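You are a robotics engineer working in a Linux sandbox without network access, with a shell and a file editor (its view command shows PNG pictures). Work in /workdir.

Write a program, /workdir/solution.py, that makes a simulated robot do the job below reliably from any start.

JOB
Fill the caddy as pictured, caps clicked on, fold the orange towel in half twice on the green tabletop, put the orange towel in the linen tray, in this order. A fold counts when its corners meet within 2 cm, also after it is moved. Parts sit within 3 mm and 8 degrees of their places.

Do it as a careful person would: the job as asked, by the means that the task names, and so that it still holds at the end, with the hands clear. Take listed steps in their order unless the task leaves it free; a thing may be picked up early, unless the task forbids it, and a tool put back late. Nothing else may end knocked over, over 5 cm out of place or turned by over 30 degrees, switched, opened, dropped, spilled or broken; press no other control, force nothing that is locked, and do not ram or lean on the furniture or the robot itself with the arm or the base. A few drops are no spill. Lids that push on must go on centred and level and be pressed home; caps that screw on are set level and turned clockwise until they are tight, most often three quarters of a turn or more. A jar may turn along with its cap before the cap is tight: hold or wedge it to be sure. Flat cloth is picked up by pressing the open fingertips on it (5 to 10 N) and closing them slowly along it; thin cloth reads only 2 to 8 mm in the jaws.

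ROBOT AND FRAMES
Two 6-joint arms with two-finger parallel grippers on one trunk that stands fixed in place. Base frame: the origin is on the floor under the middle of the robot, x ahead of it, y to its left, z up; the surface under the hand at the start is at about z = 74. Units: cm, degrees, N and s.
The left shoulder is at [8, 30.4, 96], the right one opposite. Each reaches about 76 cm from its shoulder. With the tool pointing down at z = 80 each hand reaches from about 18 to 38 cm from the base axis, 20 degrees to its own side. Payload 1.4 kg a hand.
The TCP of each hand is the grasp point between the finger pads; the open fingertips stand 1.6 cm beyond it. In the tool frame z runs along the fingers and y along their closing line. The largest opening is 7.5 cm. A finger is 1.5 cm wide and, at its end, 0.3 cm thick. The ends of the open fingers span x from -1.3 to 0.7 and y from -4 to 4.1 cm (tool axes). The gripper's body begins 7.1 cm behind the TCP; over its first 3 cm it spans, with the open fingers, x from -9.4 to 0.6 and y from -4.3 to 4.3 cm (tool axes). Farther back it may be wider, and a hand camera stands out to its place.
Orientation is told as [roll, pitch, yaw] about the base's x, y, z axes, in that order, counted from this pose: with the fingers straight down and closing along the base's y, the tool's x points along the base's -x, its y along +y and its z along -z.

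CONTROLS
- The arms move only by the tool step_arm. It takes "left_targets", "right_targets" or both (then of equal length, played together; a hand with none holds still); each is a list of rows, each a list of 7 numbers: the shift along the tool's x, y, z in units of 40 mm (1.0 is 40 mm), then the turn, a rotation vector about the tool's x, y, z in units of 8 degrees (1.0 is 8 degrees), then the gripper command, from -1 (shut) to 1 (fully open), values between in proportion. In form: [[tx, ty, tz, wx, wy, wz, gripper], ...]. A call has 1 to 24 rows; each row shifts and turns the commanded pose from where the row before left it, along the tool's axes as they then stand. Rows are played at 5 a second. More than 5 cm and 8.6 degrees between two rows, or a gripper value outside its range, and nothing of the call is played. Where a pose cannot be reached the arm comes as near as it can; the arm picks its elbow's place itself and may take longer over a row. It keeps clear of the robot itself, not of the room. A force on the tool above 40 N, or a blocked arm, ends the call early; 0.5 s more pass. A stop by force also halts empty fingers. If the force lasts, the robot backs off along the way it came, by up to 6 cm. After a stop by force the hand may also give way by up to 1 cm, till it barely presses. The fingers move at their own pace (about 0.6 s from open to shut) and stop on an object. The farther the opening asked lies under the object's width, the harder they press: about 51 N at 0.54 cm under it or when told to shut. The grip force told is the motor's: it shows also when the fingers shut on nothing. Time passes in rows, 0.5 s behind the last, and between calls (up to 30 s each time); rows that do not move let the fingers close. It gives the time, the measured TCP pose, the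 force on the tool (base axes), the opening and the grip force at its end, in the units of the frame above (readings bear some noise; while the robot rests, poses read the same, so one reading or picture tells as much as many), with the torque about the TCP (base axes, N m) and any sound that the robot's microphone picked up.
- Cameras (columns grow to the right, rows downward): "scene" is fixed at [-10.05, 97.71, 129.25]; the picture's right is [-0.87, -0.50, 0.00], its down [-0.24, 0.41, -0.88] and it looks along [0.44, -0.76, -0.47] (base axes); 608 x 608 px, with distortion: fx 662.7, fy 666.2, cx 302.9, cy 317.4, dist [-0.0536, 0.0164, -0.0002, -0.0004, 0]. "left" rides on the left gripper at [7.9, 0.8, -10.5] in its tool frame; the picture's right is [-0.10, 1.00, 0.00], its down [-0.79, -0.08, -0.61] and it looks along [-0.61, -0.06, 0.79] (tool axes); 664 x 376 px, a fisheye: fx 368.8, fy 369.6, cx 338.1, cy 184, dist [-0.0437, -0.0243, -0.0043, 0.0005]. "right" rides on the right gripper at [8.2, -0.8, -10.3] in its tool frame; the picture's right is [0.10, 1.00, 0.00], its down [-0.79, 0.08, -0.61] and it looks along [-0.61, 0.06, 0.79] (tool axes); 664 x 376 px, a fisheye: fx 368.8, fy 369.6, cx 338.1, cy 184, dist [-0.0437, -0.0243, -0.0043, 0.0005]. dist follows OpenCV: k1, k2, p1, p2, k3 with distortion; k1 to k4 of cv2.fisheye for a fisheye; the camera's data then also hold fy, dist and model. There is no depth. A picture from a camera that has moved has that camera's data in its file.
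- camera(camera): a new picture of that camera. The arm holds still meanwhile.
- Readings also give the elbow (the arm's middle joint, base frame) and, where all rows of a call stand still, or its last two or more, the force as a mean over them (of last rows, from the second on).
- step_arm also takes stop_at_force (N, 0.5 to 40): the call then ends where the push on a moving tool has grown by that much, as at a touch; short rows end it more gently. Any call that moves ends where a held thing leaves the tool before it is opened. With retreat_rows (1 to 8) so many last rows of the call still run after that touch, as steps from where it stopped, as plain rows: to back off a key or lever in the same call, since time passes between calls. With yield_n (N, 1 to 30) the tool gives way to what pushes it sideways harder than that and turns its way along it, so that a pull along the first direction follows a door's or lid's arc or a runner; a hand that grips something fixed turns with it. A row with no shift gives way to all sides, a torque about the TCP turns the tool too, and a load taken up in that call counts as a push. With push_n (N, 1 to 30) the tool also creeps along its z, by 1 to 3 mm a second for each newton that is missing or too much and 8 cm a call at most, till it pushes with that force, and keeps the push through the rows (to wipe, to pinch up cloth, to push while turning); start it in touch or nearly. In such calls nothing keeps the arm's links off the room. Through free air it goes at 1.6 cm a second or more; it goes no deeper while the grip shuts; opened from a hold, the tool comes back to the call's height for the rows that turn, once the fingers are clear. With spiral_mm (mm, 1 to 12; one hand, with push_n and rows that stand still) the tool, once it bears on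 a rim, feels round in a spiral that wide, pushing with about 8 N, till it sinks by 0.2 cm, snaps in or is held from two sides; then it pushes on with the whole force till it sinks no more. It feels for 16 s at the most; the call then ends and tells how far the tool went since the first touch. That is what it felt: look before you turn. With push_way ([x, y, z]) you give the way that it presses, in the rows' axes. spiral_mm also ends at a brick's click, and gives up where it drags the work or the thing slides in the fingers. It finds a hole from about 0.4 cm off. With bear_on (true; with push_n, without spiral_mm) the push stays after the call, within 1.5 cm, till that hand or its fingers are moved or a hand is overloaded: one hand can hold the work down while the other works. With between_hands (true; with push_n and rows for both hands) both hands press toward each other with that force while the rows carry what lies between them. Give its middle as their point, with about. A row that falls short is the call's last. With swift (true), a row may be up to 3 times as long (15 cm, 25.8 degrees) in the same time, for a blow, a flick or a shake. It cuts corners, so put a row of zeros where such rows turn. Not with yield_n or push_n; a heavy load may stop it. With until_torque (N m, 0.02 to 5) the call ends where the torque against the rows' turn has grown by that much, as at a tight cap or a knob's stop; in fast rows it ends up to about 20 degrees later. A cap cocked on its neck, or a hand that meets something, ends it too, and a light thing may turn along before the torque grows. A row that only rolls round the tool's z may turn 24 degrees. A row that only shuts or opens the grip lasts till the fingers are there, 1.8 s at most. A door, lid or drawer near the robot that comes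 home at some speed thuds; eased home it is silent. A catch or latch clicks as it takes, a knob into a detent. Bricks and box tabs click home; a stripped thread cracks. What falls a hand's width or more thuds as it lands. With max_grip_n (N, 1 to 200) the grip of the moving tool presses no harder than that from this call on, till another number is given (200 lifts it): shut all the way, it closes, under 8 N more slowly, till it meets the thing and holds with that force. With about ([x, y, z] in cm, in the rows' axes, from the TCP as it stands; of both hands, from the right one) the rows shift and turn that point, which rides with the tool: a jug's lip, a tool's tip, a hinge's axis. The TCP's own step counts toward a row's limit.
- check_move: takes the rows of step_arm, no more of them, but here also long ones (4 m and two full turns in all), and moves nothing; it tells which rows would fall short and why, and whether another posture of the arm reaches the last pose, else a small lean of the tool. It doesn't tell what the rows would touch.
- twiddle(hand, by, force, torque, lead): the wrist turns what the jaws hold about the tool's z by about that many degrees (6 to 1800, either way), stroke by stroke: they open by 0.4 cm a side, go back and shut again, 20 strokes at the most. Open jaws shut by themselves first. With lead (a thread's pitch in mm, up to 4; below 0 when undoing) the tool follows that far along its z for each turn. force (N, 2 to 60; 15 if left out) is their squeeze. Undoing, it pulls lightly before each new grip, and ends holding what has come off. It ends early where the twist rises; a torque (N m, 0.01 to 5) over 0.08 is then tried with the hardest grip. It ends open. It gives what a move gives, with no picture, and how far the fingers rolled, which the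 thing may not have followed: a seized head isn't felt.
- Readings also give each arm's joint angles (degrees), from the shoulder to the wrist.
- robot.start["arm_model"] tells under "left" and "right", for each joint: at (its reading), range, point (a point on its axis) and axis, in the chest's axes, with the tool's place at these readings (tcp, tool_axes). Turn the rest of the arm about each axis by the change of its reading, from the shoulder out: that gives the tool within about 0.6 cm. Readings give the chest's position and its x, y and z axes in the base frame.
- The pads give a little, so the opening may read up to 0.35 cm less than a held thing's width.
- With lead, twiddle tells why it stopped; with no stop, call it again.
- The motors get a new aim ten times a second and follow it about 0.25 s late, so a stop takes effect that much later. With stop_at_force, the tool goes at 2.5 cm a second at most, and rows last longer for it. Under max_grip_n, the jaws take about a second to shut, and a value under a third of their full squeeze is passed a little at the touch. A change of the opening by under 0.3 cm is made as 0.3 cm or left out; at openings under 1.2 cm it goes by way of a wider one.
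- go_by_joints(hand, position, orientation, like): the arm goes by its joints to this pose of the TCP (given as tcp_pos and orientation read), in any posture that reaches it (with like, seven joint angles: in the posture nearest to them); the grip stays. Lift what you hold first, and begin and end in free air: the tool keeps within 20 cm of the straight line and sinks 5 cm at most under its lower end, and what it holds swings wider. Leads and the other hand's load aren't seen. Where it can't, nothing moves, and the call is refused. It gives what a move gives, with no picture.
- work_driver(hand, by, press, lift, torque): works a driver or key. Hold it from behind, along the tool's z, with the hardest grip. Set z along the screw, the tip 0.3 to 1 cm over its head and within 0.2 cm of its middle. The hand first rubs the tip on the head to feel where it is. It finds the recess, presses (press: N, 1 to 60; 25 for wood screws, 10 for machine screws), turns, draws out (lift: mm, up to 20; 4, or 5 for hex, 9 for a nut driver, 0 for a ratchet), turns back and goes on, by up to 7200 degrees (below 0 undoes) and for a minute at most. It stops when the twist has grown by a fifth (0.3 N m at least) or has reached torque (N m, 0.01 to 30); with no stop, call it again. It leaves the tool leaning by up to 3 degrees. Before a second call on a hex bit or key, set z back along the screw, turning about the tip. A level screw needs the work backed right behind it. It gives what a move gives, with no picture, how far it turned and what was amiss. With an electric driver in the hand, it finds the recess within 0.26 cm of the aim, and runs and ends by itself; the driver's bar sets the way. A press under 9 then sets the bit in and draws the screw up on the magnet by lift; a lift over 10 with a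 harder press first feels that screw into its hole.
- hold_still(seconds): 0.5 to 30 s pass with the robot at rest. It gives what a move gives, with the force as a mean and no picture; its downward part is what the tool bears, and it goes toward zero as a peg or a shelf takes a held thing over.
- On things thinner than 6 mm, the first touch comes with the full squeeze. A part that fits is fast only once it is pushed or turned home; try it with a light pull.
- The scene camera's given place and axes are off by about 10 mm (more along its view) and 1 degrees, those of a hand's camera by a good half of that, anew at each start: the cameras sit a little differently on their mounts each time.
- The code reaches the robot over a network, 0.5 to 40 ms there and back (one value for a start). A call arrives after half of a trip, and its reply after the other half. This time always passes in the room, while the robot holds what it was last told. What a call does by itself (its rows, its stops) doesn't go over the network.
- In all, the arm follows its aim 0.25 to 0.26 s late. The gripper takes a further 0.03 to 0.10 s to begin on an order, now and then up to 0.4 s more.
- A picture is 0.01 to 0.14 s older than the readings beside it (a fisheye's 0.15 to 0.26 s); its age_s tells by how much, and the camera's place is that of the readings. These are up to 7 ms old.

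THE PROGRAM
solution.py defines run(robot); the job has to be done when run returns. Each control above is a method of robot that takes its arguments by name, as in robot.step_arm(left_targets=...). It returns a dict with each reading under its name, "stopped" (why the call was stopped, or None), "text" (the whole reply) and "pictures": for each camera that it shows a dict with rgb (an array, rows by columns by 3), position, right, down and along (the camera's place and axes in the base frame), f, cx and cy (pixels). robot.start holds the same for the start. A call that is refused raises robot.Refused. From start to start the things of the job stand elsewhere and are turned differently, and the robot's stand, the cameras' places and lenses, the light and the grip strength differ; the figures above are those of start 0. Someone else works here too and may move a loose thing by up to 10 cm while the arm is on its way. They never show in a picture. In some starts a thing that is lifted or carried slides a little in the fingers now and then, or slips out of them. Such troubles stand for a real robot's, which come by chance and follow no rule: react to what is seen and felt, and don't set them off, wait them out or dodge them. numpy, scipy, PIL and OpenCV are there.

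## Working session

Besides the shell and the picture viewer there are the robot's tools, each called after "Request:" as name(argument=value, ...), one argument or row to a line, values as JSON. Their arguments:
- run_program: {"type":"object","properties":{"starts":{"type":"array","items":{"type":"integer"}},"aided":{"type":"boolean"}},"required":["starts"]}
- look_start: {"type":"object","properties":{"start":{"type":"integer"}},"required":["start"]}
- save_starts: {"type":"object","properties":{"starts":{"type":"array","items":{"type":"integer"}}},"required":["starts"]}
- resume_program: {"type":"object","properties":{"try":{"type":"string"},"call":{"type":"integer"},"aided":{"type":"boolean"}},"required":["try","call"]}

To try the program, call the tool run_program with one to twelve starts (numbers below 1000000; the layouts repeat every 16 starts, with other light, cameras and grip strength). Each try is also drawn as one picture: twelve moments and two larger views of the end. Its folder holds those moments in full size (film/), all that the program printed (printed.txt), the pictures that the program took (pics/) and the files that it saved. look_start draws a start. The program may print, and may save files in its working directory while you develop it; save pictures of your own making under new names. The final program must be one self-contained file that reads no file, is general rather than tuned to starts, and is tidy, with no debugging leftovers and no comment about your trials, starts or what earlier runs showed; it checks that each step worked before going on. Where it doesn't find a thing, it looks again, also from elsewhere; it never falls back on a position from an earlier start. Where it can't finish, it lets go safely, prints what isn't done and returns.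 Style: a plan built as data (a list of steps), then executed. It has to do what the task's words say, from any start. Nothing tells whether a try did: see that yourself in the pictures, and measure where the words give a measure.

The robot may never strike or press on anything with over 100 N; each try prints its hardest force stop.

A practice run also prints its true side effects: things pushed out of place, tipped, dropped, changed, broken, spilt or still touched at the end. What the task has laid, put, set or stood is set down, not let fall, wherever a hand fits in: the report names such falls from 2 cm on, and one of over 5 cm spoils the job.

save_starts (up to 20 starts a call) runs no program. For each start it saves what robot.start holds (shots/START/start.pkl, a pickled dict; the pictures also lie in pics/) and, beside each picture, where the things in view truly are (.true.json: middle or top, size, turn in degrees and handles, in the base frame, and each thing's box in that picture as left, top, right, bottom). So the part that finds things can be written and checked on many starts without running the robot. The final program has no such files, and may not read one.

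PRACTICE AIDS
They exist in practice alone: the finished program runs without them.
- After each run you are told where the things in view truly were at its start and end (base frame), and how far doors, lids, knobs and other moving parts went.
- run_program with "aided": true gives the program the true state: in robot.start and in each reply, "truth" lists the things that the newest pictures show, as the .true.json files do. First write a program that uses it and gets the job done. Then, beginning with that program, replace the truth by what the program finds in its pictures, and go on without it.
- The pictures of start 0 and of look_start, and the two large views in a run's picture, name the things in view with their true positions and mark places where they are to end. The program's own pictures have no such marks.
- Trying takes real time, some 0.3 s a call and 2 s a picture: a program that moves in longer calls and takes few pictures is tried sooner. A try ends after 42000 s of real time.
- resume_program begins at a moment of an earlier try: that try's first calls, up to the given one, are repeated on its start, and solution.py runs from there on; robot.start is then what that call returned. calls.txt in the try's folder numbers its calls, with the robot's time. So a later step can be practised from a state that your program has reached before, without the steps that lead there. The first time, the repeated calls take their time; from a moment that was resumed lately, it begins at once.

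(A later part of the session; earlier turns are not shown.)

View /workdir/v/m.png

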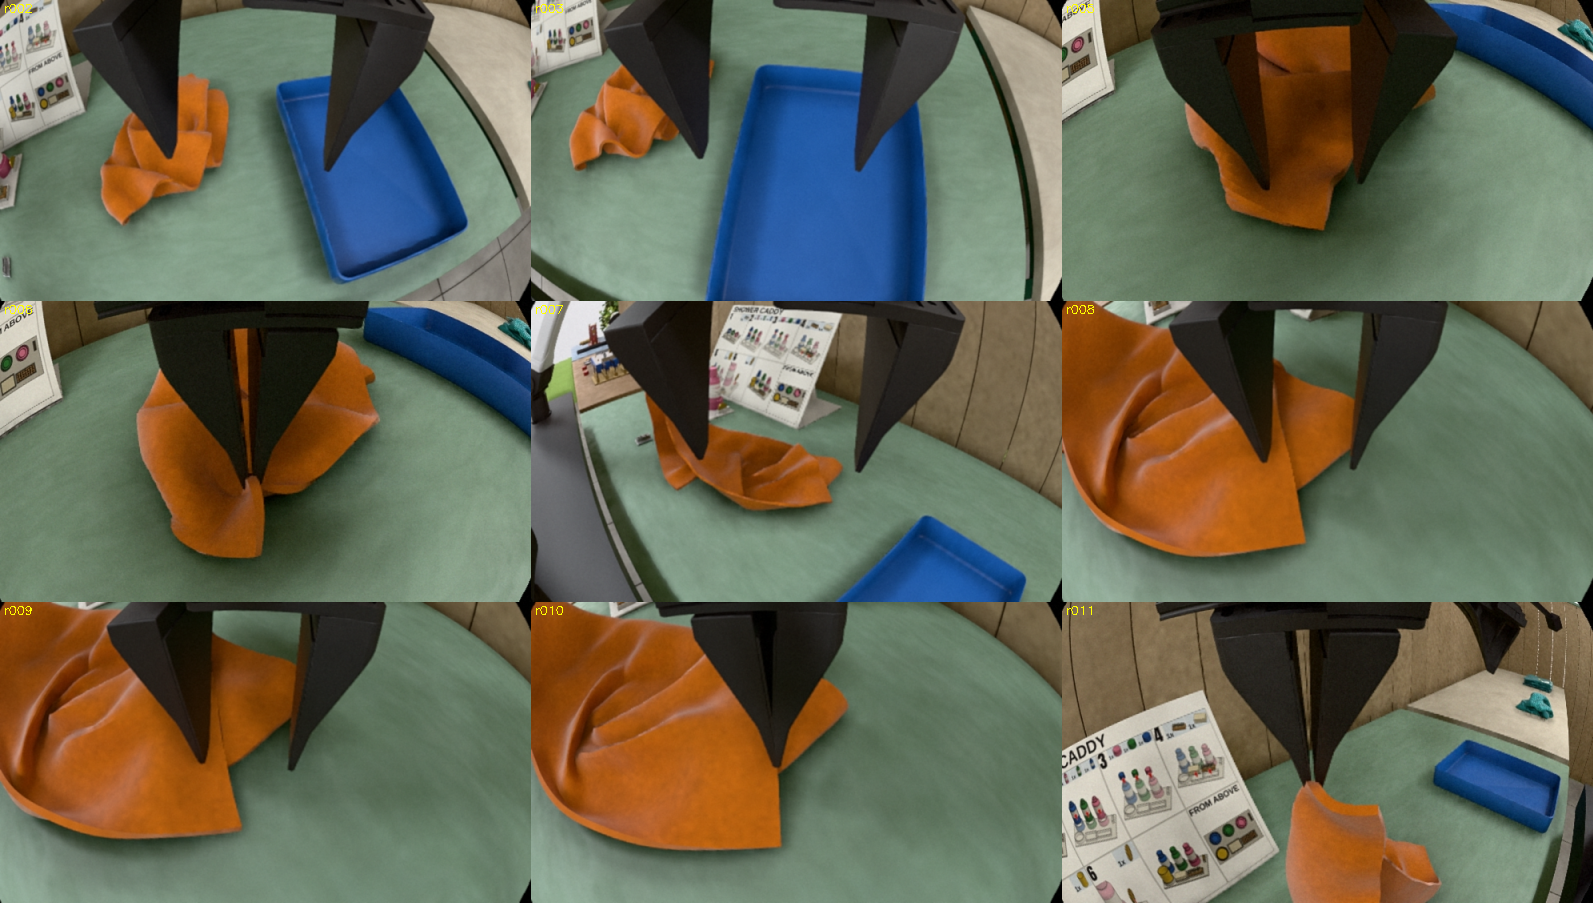

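```bash
cd /workdir && wc -l src/*.py dev/*.py
```

```text
   133 src/10_geometry.py
   344 src/20_arm.py
   305 src/30_vision.py
   102 src/35_things.py
   251 src/40_scene.py
   138 src/50_reach.py
   300 src/60_parts.py
    12 dev/a1.py
    14 dev/a10.py
    16 dev/a11.py
    13 dev/a12.py
    19 dev/a13.py
    11 dev/a14.py
    17 dev/a15.py
    19 dev/a16.py
    14 dev/a17.py
    21 dev/a18.py
    24 dev/a19.py
    18 dev/a2.py
     8 dev/a20.py
    21 dev/a21.py
    12 dev/a22.py
    14 dev/a23.py
    14 dev/a24.py
    19 dev/a3.py
    24 dev/a4.py
     8 dev/a5.py
    15 dev/a6.py
    35 dev/a7.py
    10 dev/a8.py
     9 dev/a9.py
    13 dev/b1.py
    18 dev/b2.py
    25 dev/b3.py
    16 dev/b4.py
    71 dev/base0.py
     6 dev/c1.py
     3 dev/c2.py
    16 dev/c3.py
    18 dev/c4.py
    25 dev/c5.py
     5 dev/c6.py
     9 dev/c7.py
     9 dev/callno.py
     9 dev/d1.py
     6 dev/d2.py
     8 dev/d3.py
    40 dev/dbg.py
    24 dev/e1.py
    13 dev/e10.py
    11 dev/e11.py
    18 dev/e12.py
    37 dev/e13.py
    19 dev/e14.py
    28 dev/e2.py
    35 dev/e3.py
    14 dev/e4.py
    26 dev/e5.py
    36 dev/e6.py
    21 dev/e7.py
    25 dev/e8.py
    23 dev/e9.py
     9 dev/ed.py
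    29 dev/lay.py
    16 dev/mont.py
    10 dev/reach.py
    11 dev/res.py
    65 dev/rig0.py
    23 dev/rp.py
    79 dev/sfm.py
    20 dev/sum.py
    37 dev/tw.py
    44 dev/vt.py
  2930 total
```

```bash
cd /workdir && cat src/00* src/10_geometry.py src/20_arm.py
```

```text
import copy
import functools
import itertools
import math
from collections import namedtuple

import cv2
import numpy as np
from scipy import ndimage
from scipy.optimize import lsq_linear
from scipy.spatial import ConvexHull
from scipy.spatial.transform import Rotation

TABLE_Z = 74.0
UP = np.array([0.0, 0.0, 1.0])
HANDS = ("left", "right")
TOOL_DOWN = np.diag([-1.0, 1.0, -1.0])


class Trouble(Exception):
    """A step did not work out."""


class Stopped(Trouble):
    """The robot ended a move early."""


# ---------------------------------------------------------------- geometry

def vec(*values):
    return np.array(values, float)


def unit(v):
    return v / np.maximum(np.linalg.norm(v, axis=-1, keepdims=True), 1e-9)


def norm(v):
    return float(np.linalg.norm(v))


def cross(a, b):
    return a[..., [1, 2, 0]] * b[..., [2, 0, 1]] - a[..., [2, 0, 1]] * b[..., [1, 2, 0]]


def squared(R):
    return Rotation.from_matrix(R).as_matrix()


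def rot(rotvec):
    return cv2.Rodrigues(np.asarray(rotvec, float))[0]


def rotvec(R):
    return Rotation.from_matrix(R).as_rotvec()


def wrap(angle, period=360.0):
    return (angle + period / 2) % period - period / 2


def bearing(v):
    return math.degrees(math.atan2(v[1], v[0]))


def heading(degrees):
    return vec(math.cos(math.radians(degrees)), math.sin(math.radians(degrees)), 0.0)


def turn_z(degrees):
    return rot(UP * math.radians(degrees))


def tool_axes(roll=0.0, pitch=0.0, yaw=0.0):
    return Rotation.from_euler("xyz", [roll, pitch, yaw], degrees=True).as_matrix() @ TOOL_DOWN


def tool_angles(R):
    return Rotation.from_matrix(R @ TOOL_DOWN.T).as_euler("xyz", degrees=True)


def pose(position=(0, 0, 0), R=None):
    T = np.eye(4)
    T[:3, 3] = position
    if R is not None:
        T[:3, :3] = R
    return T


def inverse(T):
    return pose(-T[:3, :3].T @ T[:3, 3], T[:3, :3].T)


def apply(T, points):
    return np.asarray(points, float) @ T[:3, :3].T + T[:3, 3]


def shifted(T, shift):
    return pose(T[:3, 3] + shift, T[:3, :3])


def nudged(T, step):
    """T after a shift and a turn about its origin, both in the outer frame."""
    return pose(T[:3, 3] + step[:3], rot(step[3:]) @ T[:3, :3])


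def difference(A, B):
    """The step that takes pose B to pose A."""
    return np.r_[A[:3, 3] - B[:3, 3], rotvec(A[:3, :3] @ B[:3, :3].T)]


def blend(A, B, share):
    return nudged(A, share * difference(B, A))


def steps_between(A, B, step):
    gap = difference(B, A)
    return max(1, math.ceil(norm(gap[:3]) / step), math.ceil(math.degrees(norm(gap[3:])) / min(6.5, 3 * step)))


def lattice(x, y, z, spacing=1.2):
    axes = [np.linspace(low, high, 1 + math.ceil((high - low) / spacing)) for low, high in (x, y, z)]
    return np.stack(np.meshgrid(*axes), axis=-1).reshape(-1, 3)


def camera_pose(picture):
    return pose(picture["position"], squared(np.array([picture["right"], picture["down"], picture["along"]]).T))


def tilt_of(T):
    return math.degrees(math.acos(np.clip(T[2, 2], -1, 1)))



# ---------------------------------------------------------------- arms

WIDEST = 7.5
PAD = vec(-0.12, 0.0, 0.9)
HAND_BODY = np.vstack([lattice((-10, 1), (-4.3, 4.3), (-6.8, -6.8)), lattice((-10, 1), (-4.3, 4.3), (-9, -9), 2.2),
                       lattice((-7, -1), (-2.9, 2.9), (-20, -11), 3), lattice((7.8, 10.6), (-2, 2), (-13, -10.2), 1.5),
                       lattice((0, 8), (-1, 1), (-12.5, -12.5), 2), lattice((-8, 1), (-6.2, 6.2), (-7.1, -7.1), 3.1)])


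def from_trunk(points):
    """How far points keep from the platform and the columns that the arms stand on."""
    x, y, z = points[:, 0], np.abs(points[:, 1]), points[:, 2]
    platform = np.linalg.norm(np.maximum([x - 15.5, y - 45, z - 85], 0), axis=0)
    column = np.maximum(np.hypot(x - 7, y - 30.4) - 5.2, z - 104)
    return min(platform.min(), column.min())


class Kinematics:
    """One arm's joints as the robot describes them."""

    JOINTS = [0, 1, 3, 4, 5, 6]
    STRAIGHTEST = 19.0

    def __init__(self, model, chest):
        self.zero = np.array(model["at"])[self.JOINTS]
        self.limits = np.array(model["range"], float)[self.JOINTS]
        self.limits[2, 0] = self.STRAIGHTEST
        self.points = np.array(model["point"])[self.JOINTS] + chest
        self.axes = unit(np.array(model["axis"])[self.JOINTS])
        self.tool = pose(np.array(model["tcp"]) + chest, squared(np.array(model["tool_axes"]).T))

    def chain(self, q):
        """The tool's pose, and each joint's point and axis."""
        R, t = np.eye(3), np.zeros(3)
        points, axes = np.empty((6, 3)), np.empty((6, 3))
        for i in range(6):
            points[i], axes[i] = R @ self.points[i] + t, R @ self.axes[i]
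            R = R @ rot(self.axes[i] * math.radians(q[i] - self.zero[i]))
            t = points[i] - R @ self.points[i]
        return pose(t, R) @ self.tool, points, axes

    def forward(self, q):
        return self.chain(q)[0]

    def levers(self, q, point):
        """How a point riding with the tool moves, in cm for each radian of each joint."""
        T, points, axes = self.chain(q)
        return cross(axes, apply(T, point) - points).T

    def weight_torques(self, q):
        """Roughly what the arm's own weight puts on each joint, in N m."""
        T, points, axes = self.chain(q)
        middles = np.array([points[0], (points[1] + points[2]) / 2, (points[2] + points[3]) / 2,
                            (points[3] + points[4]) / 2, points[5], apply(T, (-4, 0, -9))])
        weights = np.triu(np.tile(vec(0, 12, 10, 4.5, 4, 7), (6, 1)))
        arms = weights @ middles - weights.sum(axis=1, keepdims=True) * points
        return np.einsum("ij,ij->i", cross(arms, -UP), axes) / 100

    def solve(self, T, near, margin=0.0):
        """Joint angles for a tool pose, or None where it is out of reach."""
        low, high = self.limits[:, 0] + margin, self.limits[:, 1] - margin
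        low[2] += 2 * margin
        q = np.clip(np.array(near, float), low, high)
        for _ in range(30):
            now, points, axes = self.chain(q)
            miss = np.r_[T[:3, 3] - now[:3, 3], 20 * cv2.Rodrigues(T[:3, :3] @ now[:3, :3].T)[0].ravel()]
            if norm(miss) < 0.004:
                return q
            J = np.vstack([cross(axes, now[:3, 3] - points).T, 20 * axes.T])
            step = np.degrees(np.linalg.solve(J.T @ J + 0.3 * np.eye(6), J.T @ miss))
            moved = np.clip(q + step * min(1.0, 30 / np.abs(step).max()), low, high)
            if np.abs(moved - q).max() < 1e-3 + 0.05 * min(np.abs(step).max(), 30):
                break
            q = moved
        return None


class Arm:
    """An arm's readings and commands, and how its true pose differs from them.

    errors holds the camera's slip on its mount (6), the joints' offsets (6), their flex under
    weight (3) and further offsets that hold only near the present posture (6).
    """

    ERRORS = np.r_[np.zeros(12), 0.04, 0.06, 0.45, np.zeros(6)]
    SPREADS = vec(0.6, 0.5, 0.6, 0.6, 0.6, 0.6, 0.7, 1.2, 1.2, 2.2, 2.2, 2.2, 0.06, 0.1, 0.25,
                  0.15, 0.15, 0.2, 0.4, 0.4, 0.4)
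    SLACK = vec(0.14, 0.08, 0.05, 0, 0.03, 0)
    STIFFNESS = vec(80, 80, 80, 10.5, 10.5, 10.5)
    WORTH_TURNING = vec(0.5, 1.3, 0.9, 0.5, 0.12, 1.5)

    def __init__(self, name, start):
        self.name, self.side = name, 1 if name == "left" else -1
        self.kin = Kinematics(start["arm_model"][name], vec(*start["chest position"]))
        self.errors = self.ERRORS.copy()
        self.lag = np.outer([-1, 0, 1], [0.2, 0.8, 0.55, 0.45, 0.3, 0.35])
        self.read(start)
        self.mount = inverse(self.kin.forward(self.q)) @ camera_pose(start["pictures"][name])
        self.opening, self.travelled, self.adrift = WIDEST, 0.0, True
        self.restart(self.q)

    def restart(self, aim):
        self.aim, self.goal = aim.copy(), aim.copy()
        self.way, self.lead, self.push = np.zeros(6, int), np.zeros(6), np.zeros(3)

    def read(self, reply):
        coarse = np.array(reply[f"{self.name}_joint angles"])[Kinematics.JOINTS]
        told = pose(reply[f"{self.name}_tcp_pos"], tool_axes(*reply[f"{self.name}_orientation"]))
        fine = self.kin.solve(told, coarse, -5)
        self.q = coarse if fine is None else fine
        self.width, self.force = reply[f"{self.name}_width"], vec(*reply[f"{self.name}_force"])

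    def bend(self, q, errors):
        return errors[6:12] + errors[15:] + np.r_[0, errors[12:15], errors[14], 0] * self.kin.weight_torques(q)

    def pose_at(self, q, errors=None):
        return self.kin.forward(q + self.bend(q, self.errors if errors is None else errors))

    def pose(self, errors=None):
        """Where the tool truly is."""
        return self.pose_at(self.here, errors)

    @property
    def here(self):
        return self.q - self.SLACK * self.way

    def camera(self, errors=None):
        errors = self.errors if errors is None else errors
        return self.pose(errors) @ nudged(np.eye(4), np.r_[errors[:3], np.radians(errors[3:6])]) @ self.mount

    def joints_for(self, T, near=None, margin=0.0):
        """The readings at which the tool is truly at T, or None."""
        if near is None:
            turn = -bearing(T[:3, 3] - self.kin.points[0])
            near = vec(turn, 20, 85, 65, 90, wrap(turn + bearing(-T[:3, 0])))
        true = self.kin.solve(T, near, -5)
        if true is None:
            return None
        q = true - self.bend(true - self.bend(true, self.errors), self.errors)
        inside = (q >= self.kin.limits[:, 0] + margin).all() and (q <= self.kin.limits[:, 1] - margin).all()
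        return q if inside and q[2] >= Kinematics.STRAIGHTEST + 4 * margin else None

    def reaches(self, *poses, margin=2.5):
        for T in poses:
            q = self.joints_for(T, margin=margin)
            if q is None or from_trunk(apply(self.kin.forward(q), HAND_BODY)) < 0.5:
                return False
        return True

    def along(self, poses, start=None):
        """Joint angles for a run of poses."""
        path = [self.here if start is None else start]
        for T in poses:
            path.append(self.joints_for(T, path[-1], -1.0))
            if path[-1] is None:
                raise Trouble(f"the {self.name} hand cannot reach {T[:3, 3].round(1)}")
        return path[1:]

    def line(self, T, step=3.0, start=None):
        """A straight path to T, from here or from the end of another path."""
        first = self.pose() if start is None else self.pose_at(start)
        count = steps_between(first, T, step)
        return self.along([blend(first, T, (i + 1) / count) for i in range(count)], start)

    def swing(self, T, start=None):
        """A path to T on which all joints turn evenly."""
        start = self.here if start is None else start
        end = self.joints_for(T)
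        if end is None:
            raise Trouble(f"the {self.name} hand cannot reach {T[:3, 3].round(1)}")
        count = max(steps_between(self.pose_at(start), T, 3.6), math.ceil(np.abs(end - start).max() / 9))
        return [start + (end - start) * (i + 1) / count for i in range(count)]

    def creep(self, T, point, step):
        """A short path that brings a point of the tool to its place at T.

        A joint that turns back jumps, so none does for a small gain: the tool leans a little instead.
        """
        start, goal = self.here, self.along([T])[0]
        need = goal - start
        held = (need * self.way < 0) & (np.abs(need) < self.WORTH_TURNING)
        low, high = np.where(held & (self.way > 0), -1e-4, -60.0), np.where(held & (self.way < 0), 1e-4, 60.0)
        _, _, axes = self.kin.chain(goal)
        J = np.vstack([self.kin.levers(goal, point) * [[1], [1], [0.6]], 3.0 * axes.T])
        change = lsq_linear(J, J @ need, (low, high)).x
        change[(change * self.way < 0) & (np.abs(change) < 0.12)] = 0
        count = steps_between(self.pose(), T, step)
        return [start + change * (i + 1) / count for i in range(count)]

    def aims(self, path, push):
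        """Where to aim the joints along a path: ahead by their friction, and by their spring for a push."""
        aims, before, aim = [], self.here, self.aim
        for q, pushing in zip(path, np.linspace(self.push, push, len(path) + 1)[1:]):
            moving = np.abs(q - before) > 0.025
            way = np.where(moving, np.sign(q - before), self.way).astype(int)
            self.lead = np.where(way == self.way, self.lead, self.lag[way + 1, range(6)])
            spring = np.degrees(pushing @ self.kin.levers(q, PAD) / 100 / self.STIFFNESS)
            wanted = q + self.SLACK * way + self.lead + spring
            aim = wanted if pushing.any() or self.push.any() else np.where(moving, wanted, aim)
            aims.append(np.clip(aim, self.kin.limits[:, 0] + 0.3, self.kin.limits[:, 1] - 0.3))
            self.way, self.push, self.goal, before = way, pushing, q, np.where(moving, q, before)
        return aims

    def astray(self):
        """Whether the tool stands far from where it was sent."""
        gap = difference(self.kin.forward(self.goal), self.kin.forward(self.q))
        return norm(gap[:3]) > 4.0 or math.degrees(norm(gap[3:])) > 14

    def rows_needed(self, old, new):
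        for parts in itertools.count(1):
            poses = [self.kin.forward(q) for q in np.linspace(old, new, parts + 1)]
            gaps = [difference(b, a) for a, b in zip(poses, poses[1:])]
            if all(norm(gap[:3]) < 4.6 and math.degrees(norm(gap[3:])) < 8.0 for gap in gaps):
                return parts

    def row(self, aim, opening):
        step = difference(inverse(self.kin.forward(self.aim)) @ self.kin.forward(aim), np.eye(4))
        self.aim, self.opening = aim, opening
        return np.r_[step[:3] / 4, np.degrees(step[3:]) / 8, np.clip(2 * opening / WIDEST - 1, -1, 1)].tolist()

    def learn_lag(self, moved):
        """Note how far each joint has stayed behind its aim."""
        seen, usual = self.aim - self.q, self.lag[self.way + 1, range(6)]
        self.lead = np.clip(seen, usual - 0.9, usual + 0.9)
        for joint in np.flatnonzero((np.abs(moved) > 1.5) & (self.way != 0)):
            self.lag[self.way[joint] + 1, joint] += 0.12 * (self.lead[joint] - usual[joint])


class Rig:
    """Moves the robot."""

    def __init__(self, robot):
        self.robot, self.heard = robot, ""
        self.arms = self.left, self.right = [Arm(name, robot.start) for name in HANDS]

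    def take(self, reply):
        self.heard += str(reply.get("heard") or "")
        for arm in self.arms:
            before = arm.q
            arm.read(reply)
            arm.travelled += norm(arm.q - before)

    def settle(self, arm):
        """In free air, give an arm whose aim is unknown a known one again, about where it stands."""
        for shift in ((0, 0, 0), (0, 0, 2), (-3, 0, 0), (2, 0, -1)):
            T = shifted(arm.kin.forward(arm.q), shift)
            aim = arm.kin.solve(T, arm.q, 0.3)
            if aim is None or not arm.adrift:
                continue
            try:
                reply = self.robot.go_by_joints(hand=arm.name, position=T[:3, 3].tolist(),
                                                orientation=tool_angles(T[:3, :3]).tolist(),
                                                like=np.insert(aim, 2, 0.0).tolist())
            except self.robot.Refused as refusal:
                note("refused", refusal)
                continue
            self.take(reply)
            arm.adrift = bool(reply["stopped"])
            arm.restart(arm.q if arm.adrift else aim)

    def send(self, rows, **options):
        """Play each arm's rows. After an early stop the arms are aimed at where they stand."""
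        count = len(next(iter(rows.values())))
        for first in range(0, count, 24):
            reply = self.robot.step_arm(**{f"{arm.name}_targets": rows[arm][first:first + 24] for arm in rows}, **options)
            self.take(reply)
            astray = "out of reach" in reply["text"] or (first + 24 >= count and any(arm.astray() for arm in rows))
            if astray:
                note("ASTRAY", [line for line in reply["text"].splitlines() if "reach" in line], [arm.aim - arm.q for arm in rows])
            if reply["stopped"] or astray:
                for arm in rows:
                    arm.restart(arm.q)
                    arm.adrift = True
                raise Stopped(reply["stopped"] or "the arm did not follow")

    def play(self, paths, opening=None, push=(0, 0, 0), rest=0, **options):
        """Run the arms along their paths, while the jaws go to an opening and the push grows to a force."""
        count = max(len(path) for path in paths.values())
        began = {arm: arm.q for arm in paths}
        plans = {}
        for arm, path in paths.items():
            aims = arm.aims(list(path) + [path[-1]] * (count - len(path)), vec(*push))
            openings = np.linspace(arm.opening, arm.opening if opening is None else opening, count + 1)[1:]
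            plans[arm] = list(zip(aims, openings))
        rows = {arm: [] for arm in paths}
        for i in range(count + rest):
            steps = {arm: (arm.aim, *plan[min(i, count - 1)]) for arm, plan in plans.items()}
            parts = max(arm.rows_needed(old, aim) for arm, (old, aim, _) in steps.items())
            for arm, (old, aim, width) in steps.items():
                rows[arm] += [arm.row(old + (aim - old) * (k + 1) / parts, width) for k in range(parts)]
        self.send(rows, **options)
        for arm in paths:
            if not arm.push.any():
                arm.learn_lag(arm.q - began[arm])

    def move(self, arm, T, step=3.0, **options):
        self.play({arm: arm.line(T, step)}, **options)

    def set_jaws(self, arms, opening, rows=1, rest=1, **options):
        """Open or shut the jaws with the aims left as they are."""
        widths = {arm: [*np.linspace(arm.opening, opening, rows + 1)[1:], *[opening] * rest] for arm in arms}
        self.send({arm: [arm.row(arm.aim, width) for width in widths[arm]] for arm in arms}, **options)

    def creep(self, arm, T, point=PAD, step=0.4, **options):
        self.play({arm: arm.creep(T, point, step)}, **options)

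    def trim(self, arm, T, point=PAD, within=0.1, tries=2):
        """Work off what friction has left of the way to T."""
        for _ in range(tries):
            if norm((apply(T, point) - apply(arm.pose(), point)) * (1, 1, 0.4)) > within:
                self.creep(arm, T, point)

    def rise(self, arm, level):
        """Lift the hand to a level, straight up at first."""
        now = arm.pose()
        if now[2, 3] < level - 0.5:
            path = arm.line(self.raised(arm, now, min(level, now[2, 3] + 5)), 2.0)
            self.play({arm: path + arm.line(self.raised(arm, now, level), 3.0, path[-1])})
        self.settle(arm)

    def travel(self, arm, T, level=90.0, opening=None, rest=2):
        """Go to T with the TCP no lower than the level on the way across."""
        if arm.adrift:
            self.rise(arm, level)
        now, path = arm.pose(), []
        if now[2, 3] < level - 0.5:
            path = arm.line(self.raised(arm, now, level))
        over = self.raised(arm, T, level)
        path += arm.swing(over, path[-1] if path else None)
        if over[2, 3] > T[2, 3]:
            path += arm.line(T, 2.5, path[-1])
        self.play({arm: path}, opening, rest=rest)

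    @staticmethod
    def raised(arm, T, level):
        """A pose that the arm reaches straight above T, drawn in and leant if need be."""
        high = shifted(T, max(0.0, level - T[2, 3]) * UP)
        outward = unit((T[:3, 3] - arm.kin.points[0]) * (1, 1, 0))
        for lean in range(0, 40, 4):
            leant = nudged(high, np.r_[0, 0, 0, math.radians(lean) * cross(outward, UP)])
            if arm.reaches(leant, margin=2.0):
                return leant
        return highcat: 'src/00*': No such file or directory
```

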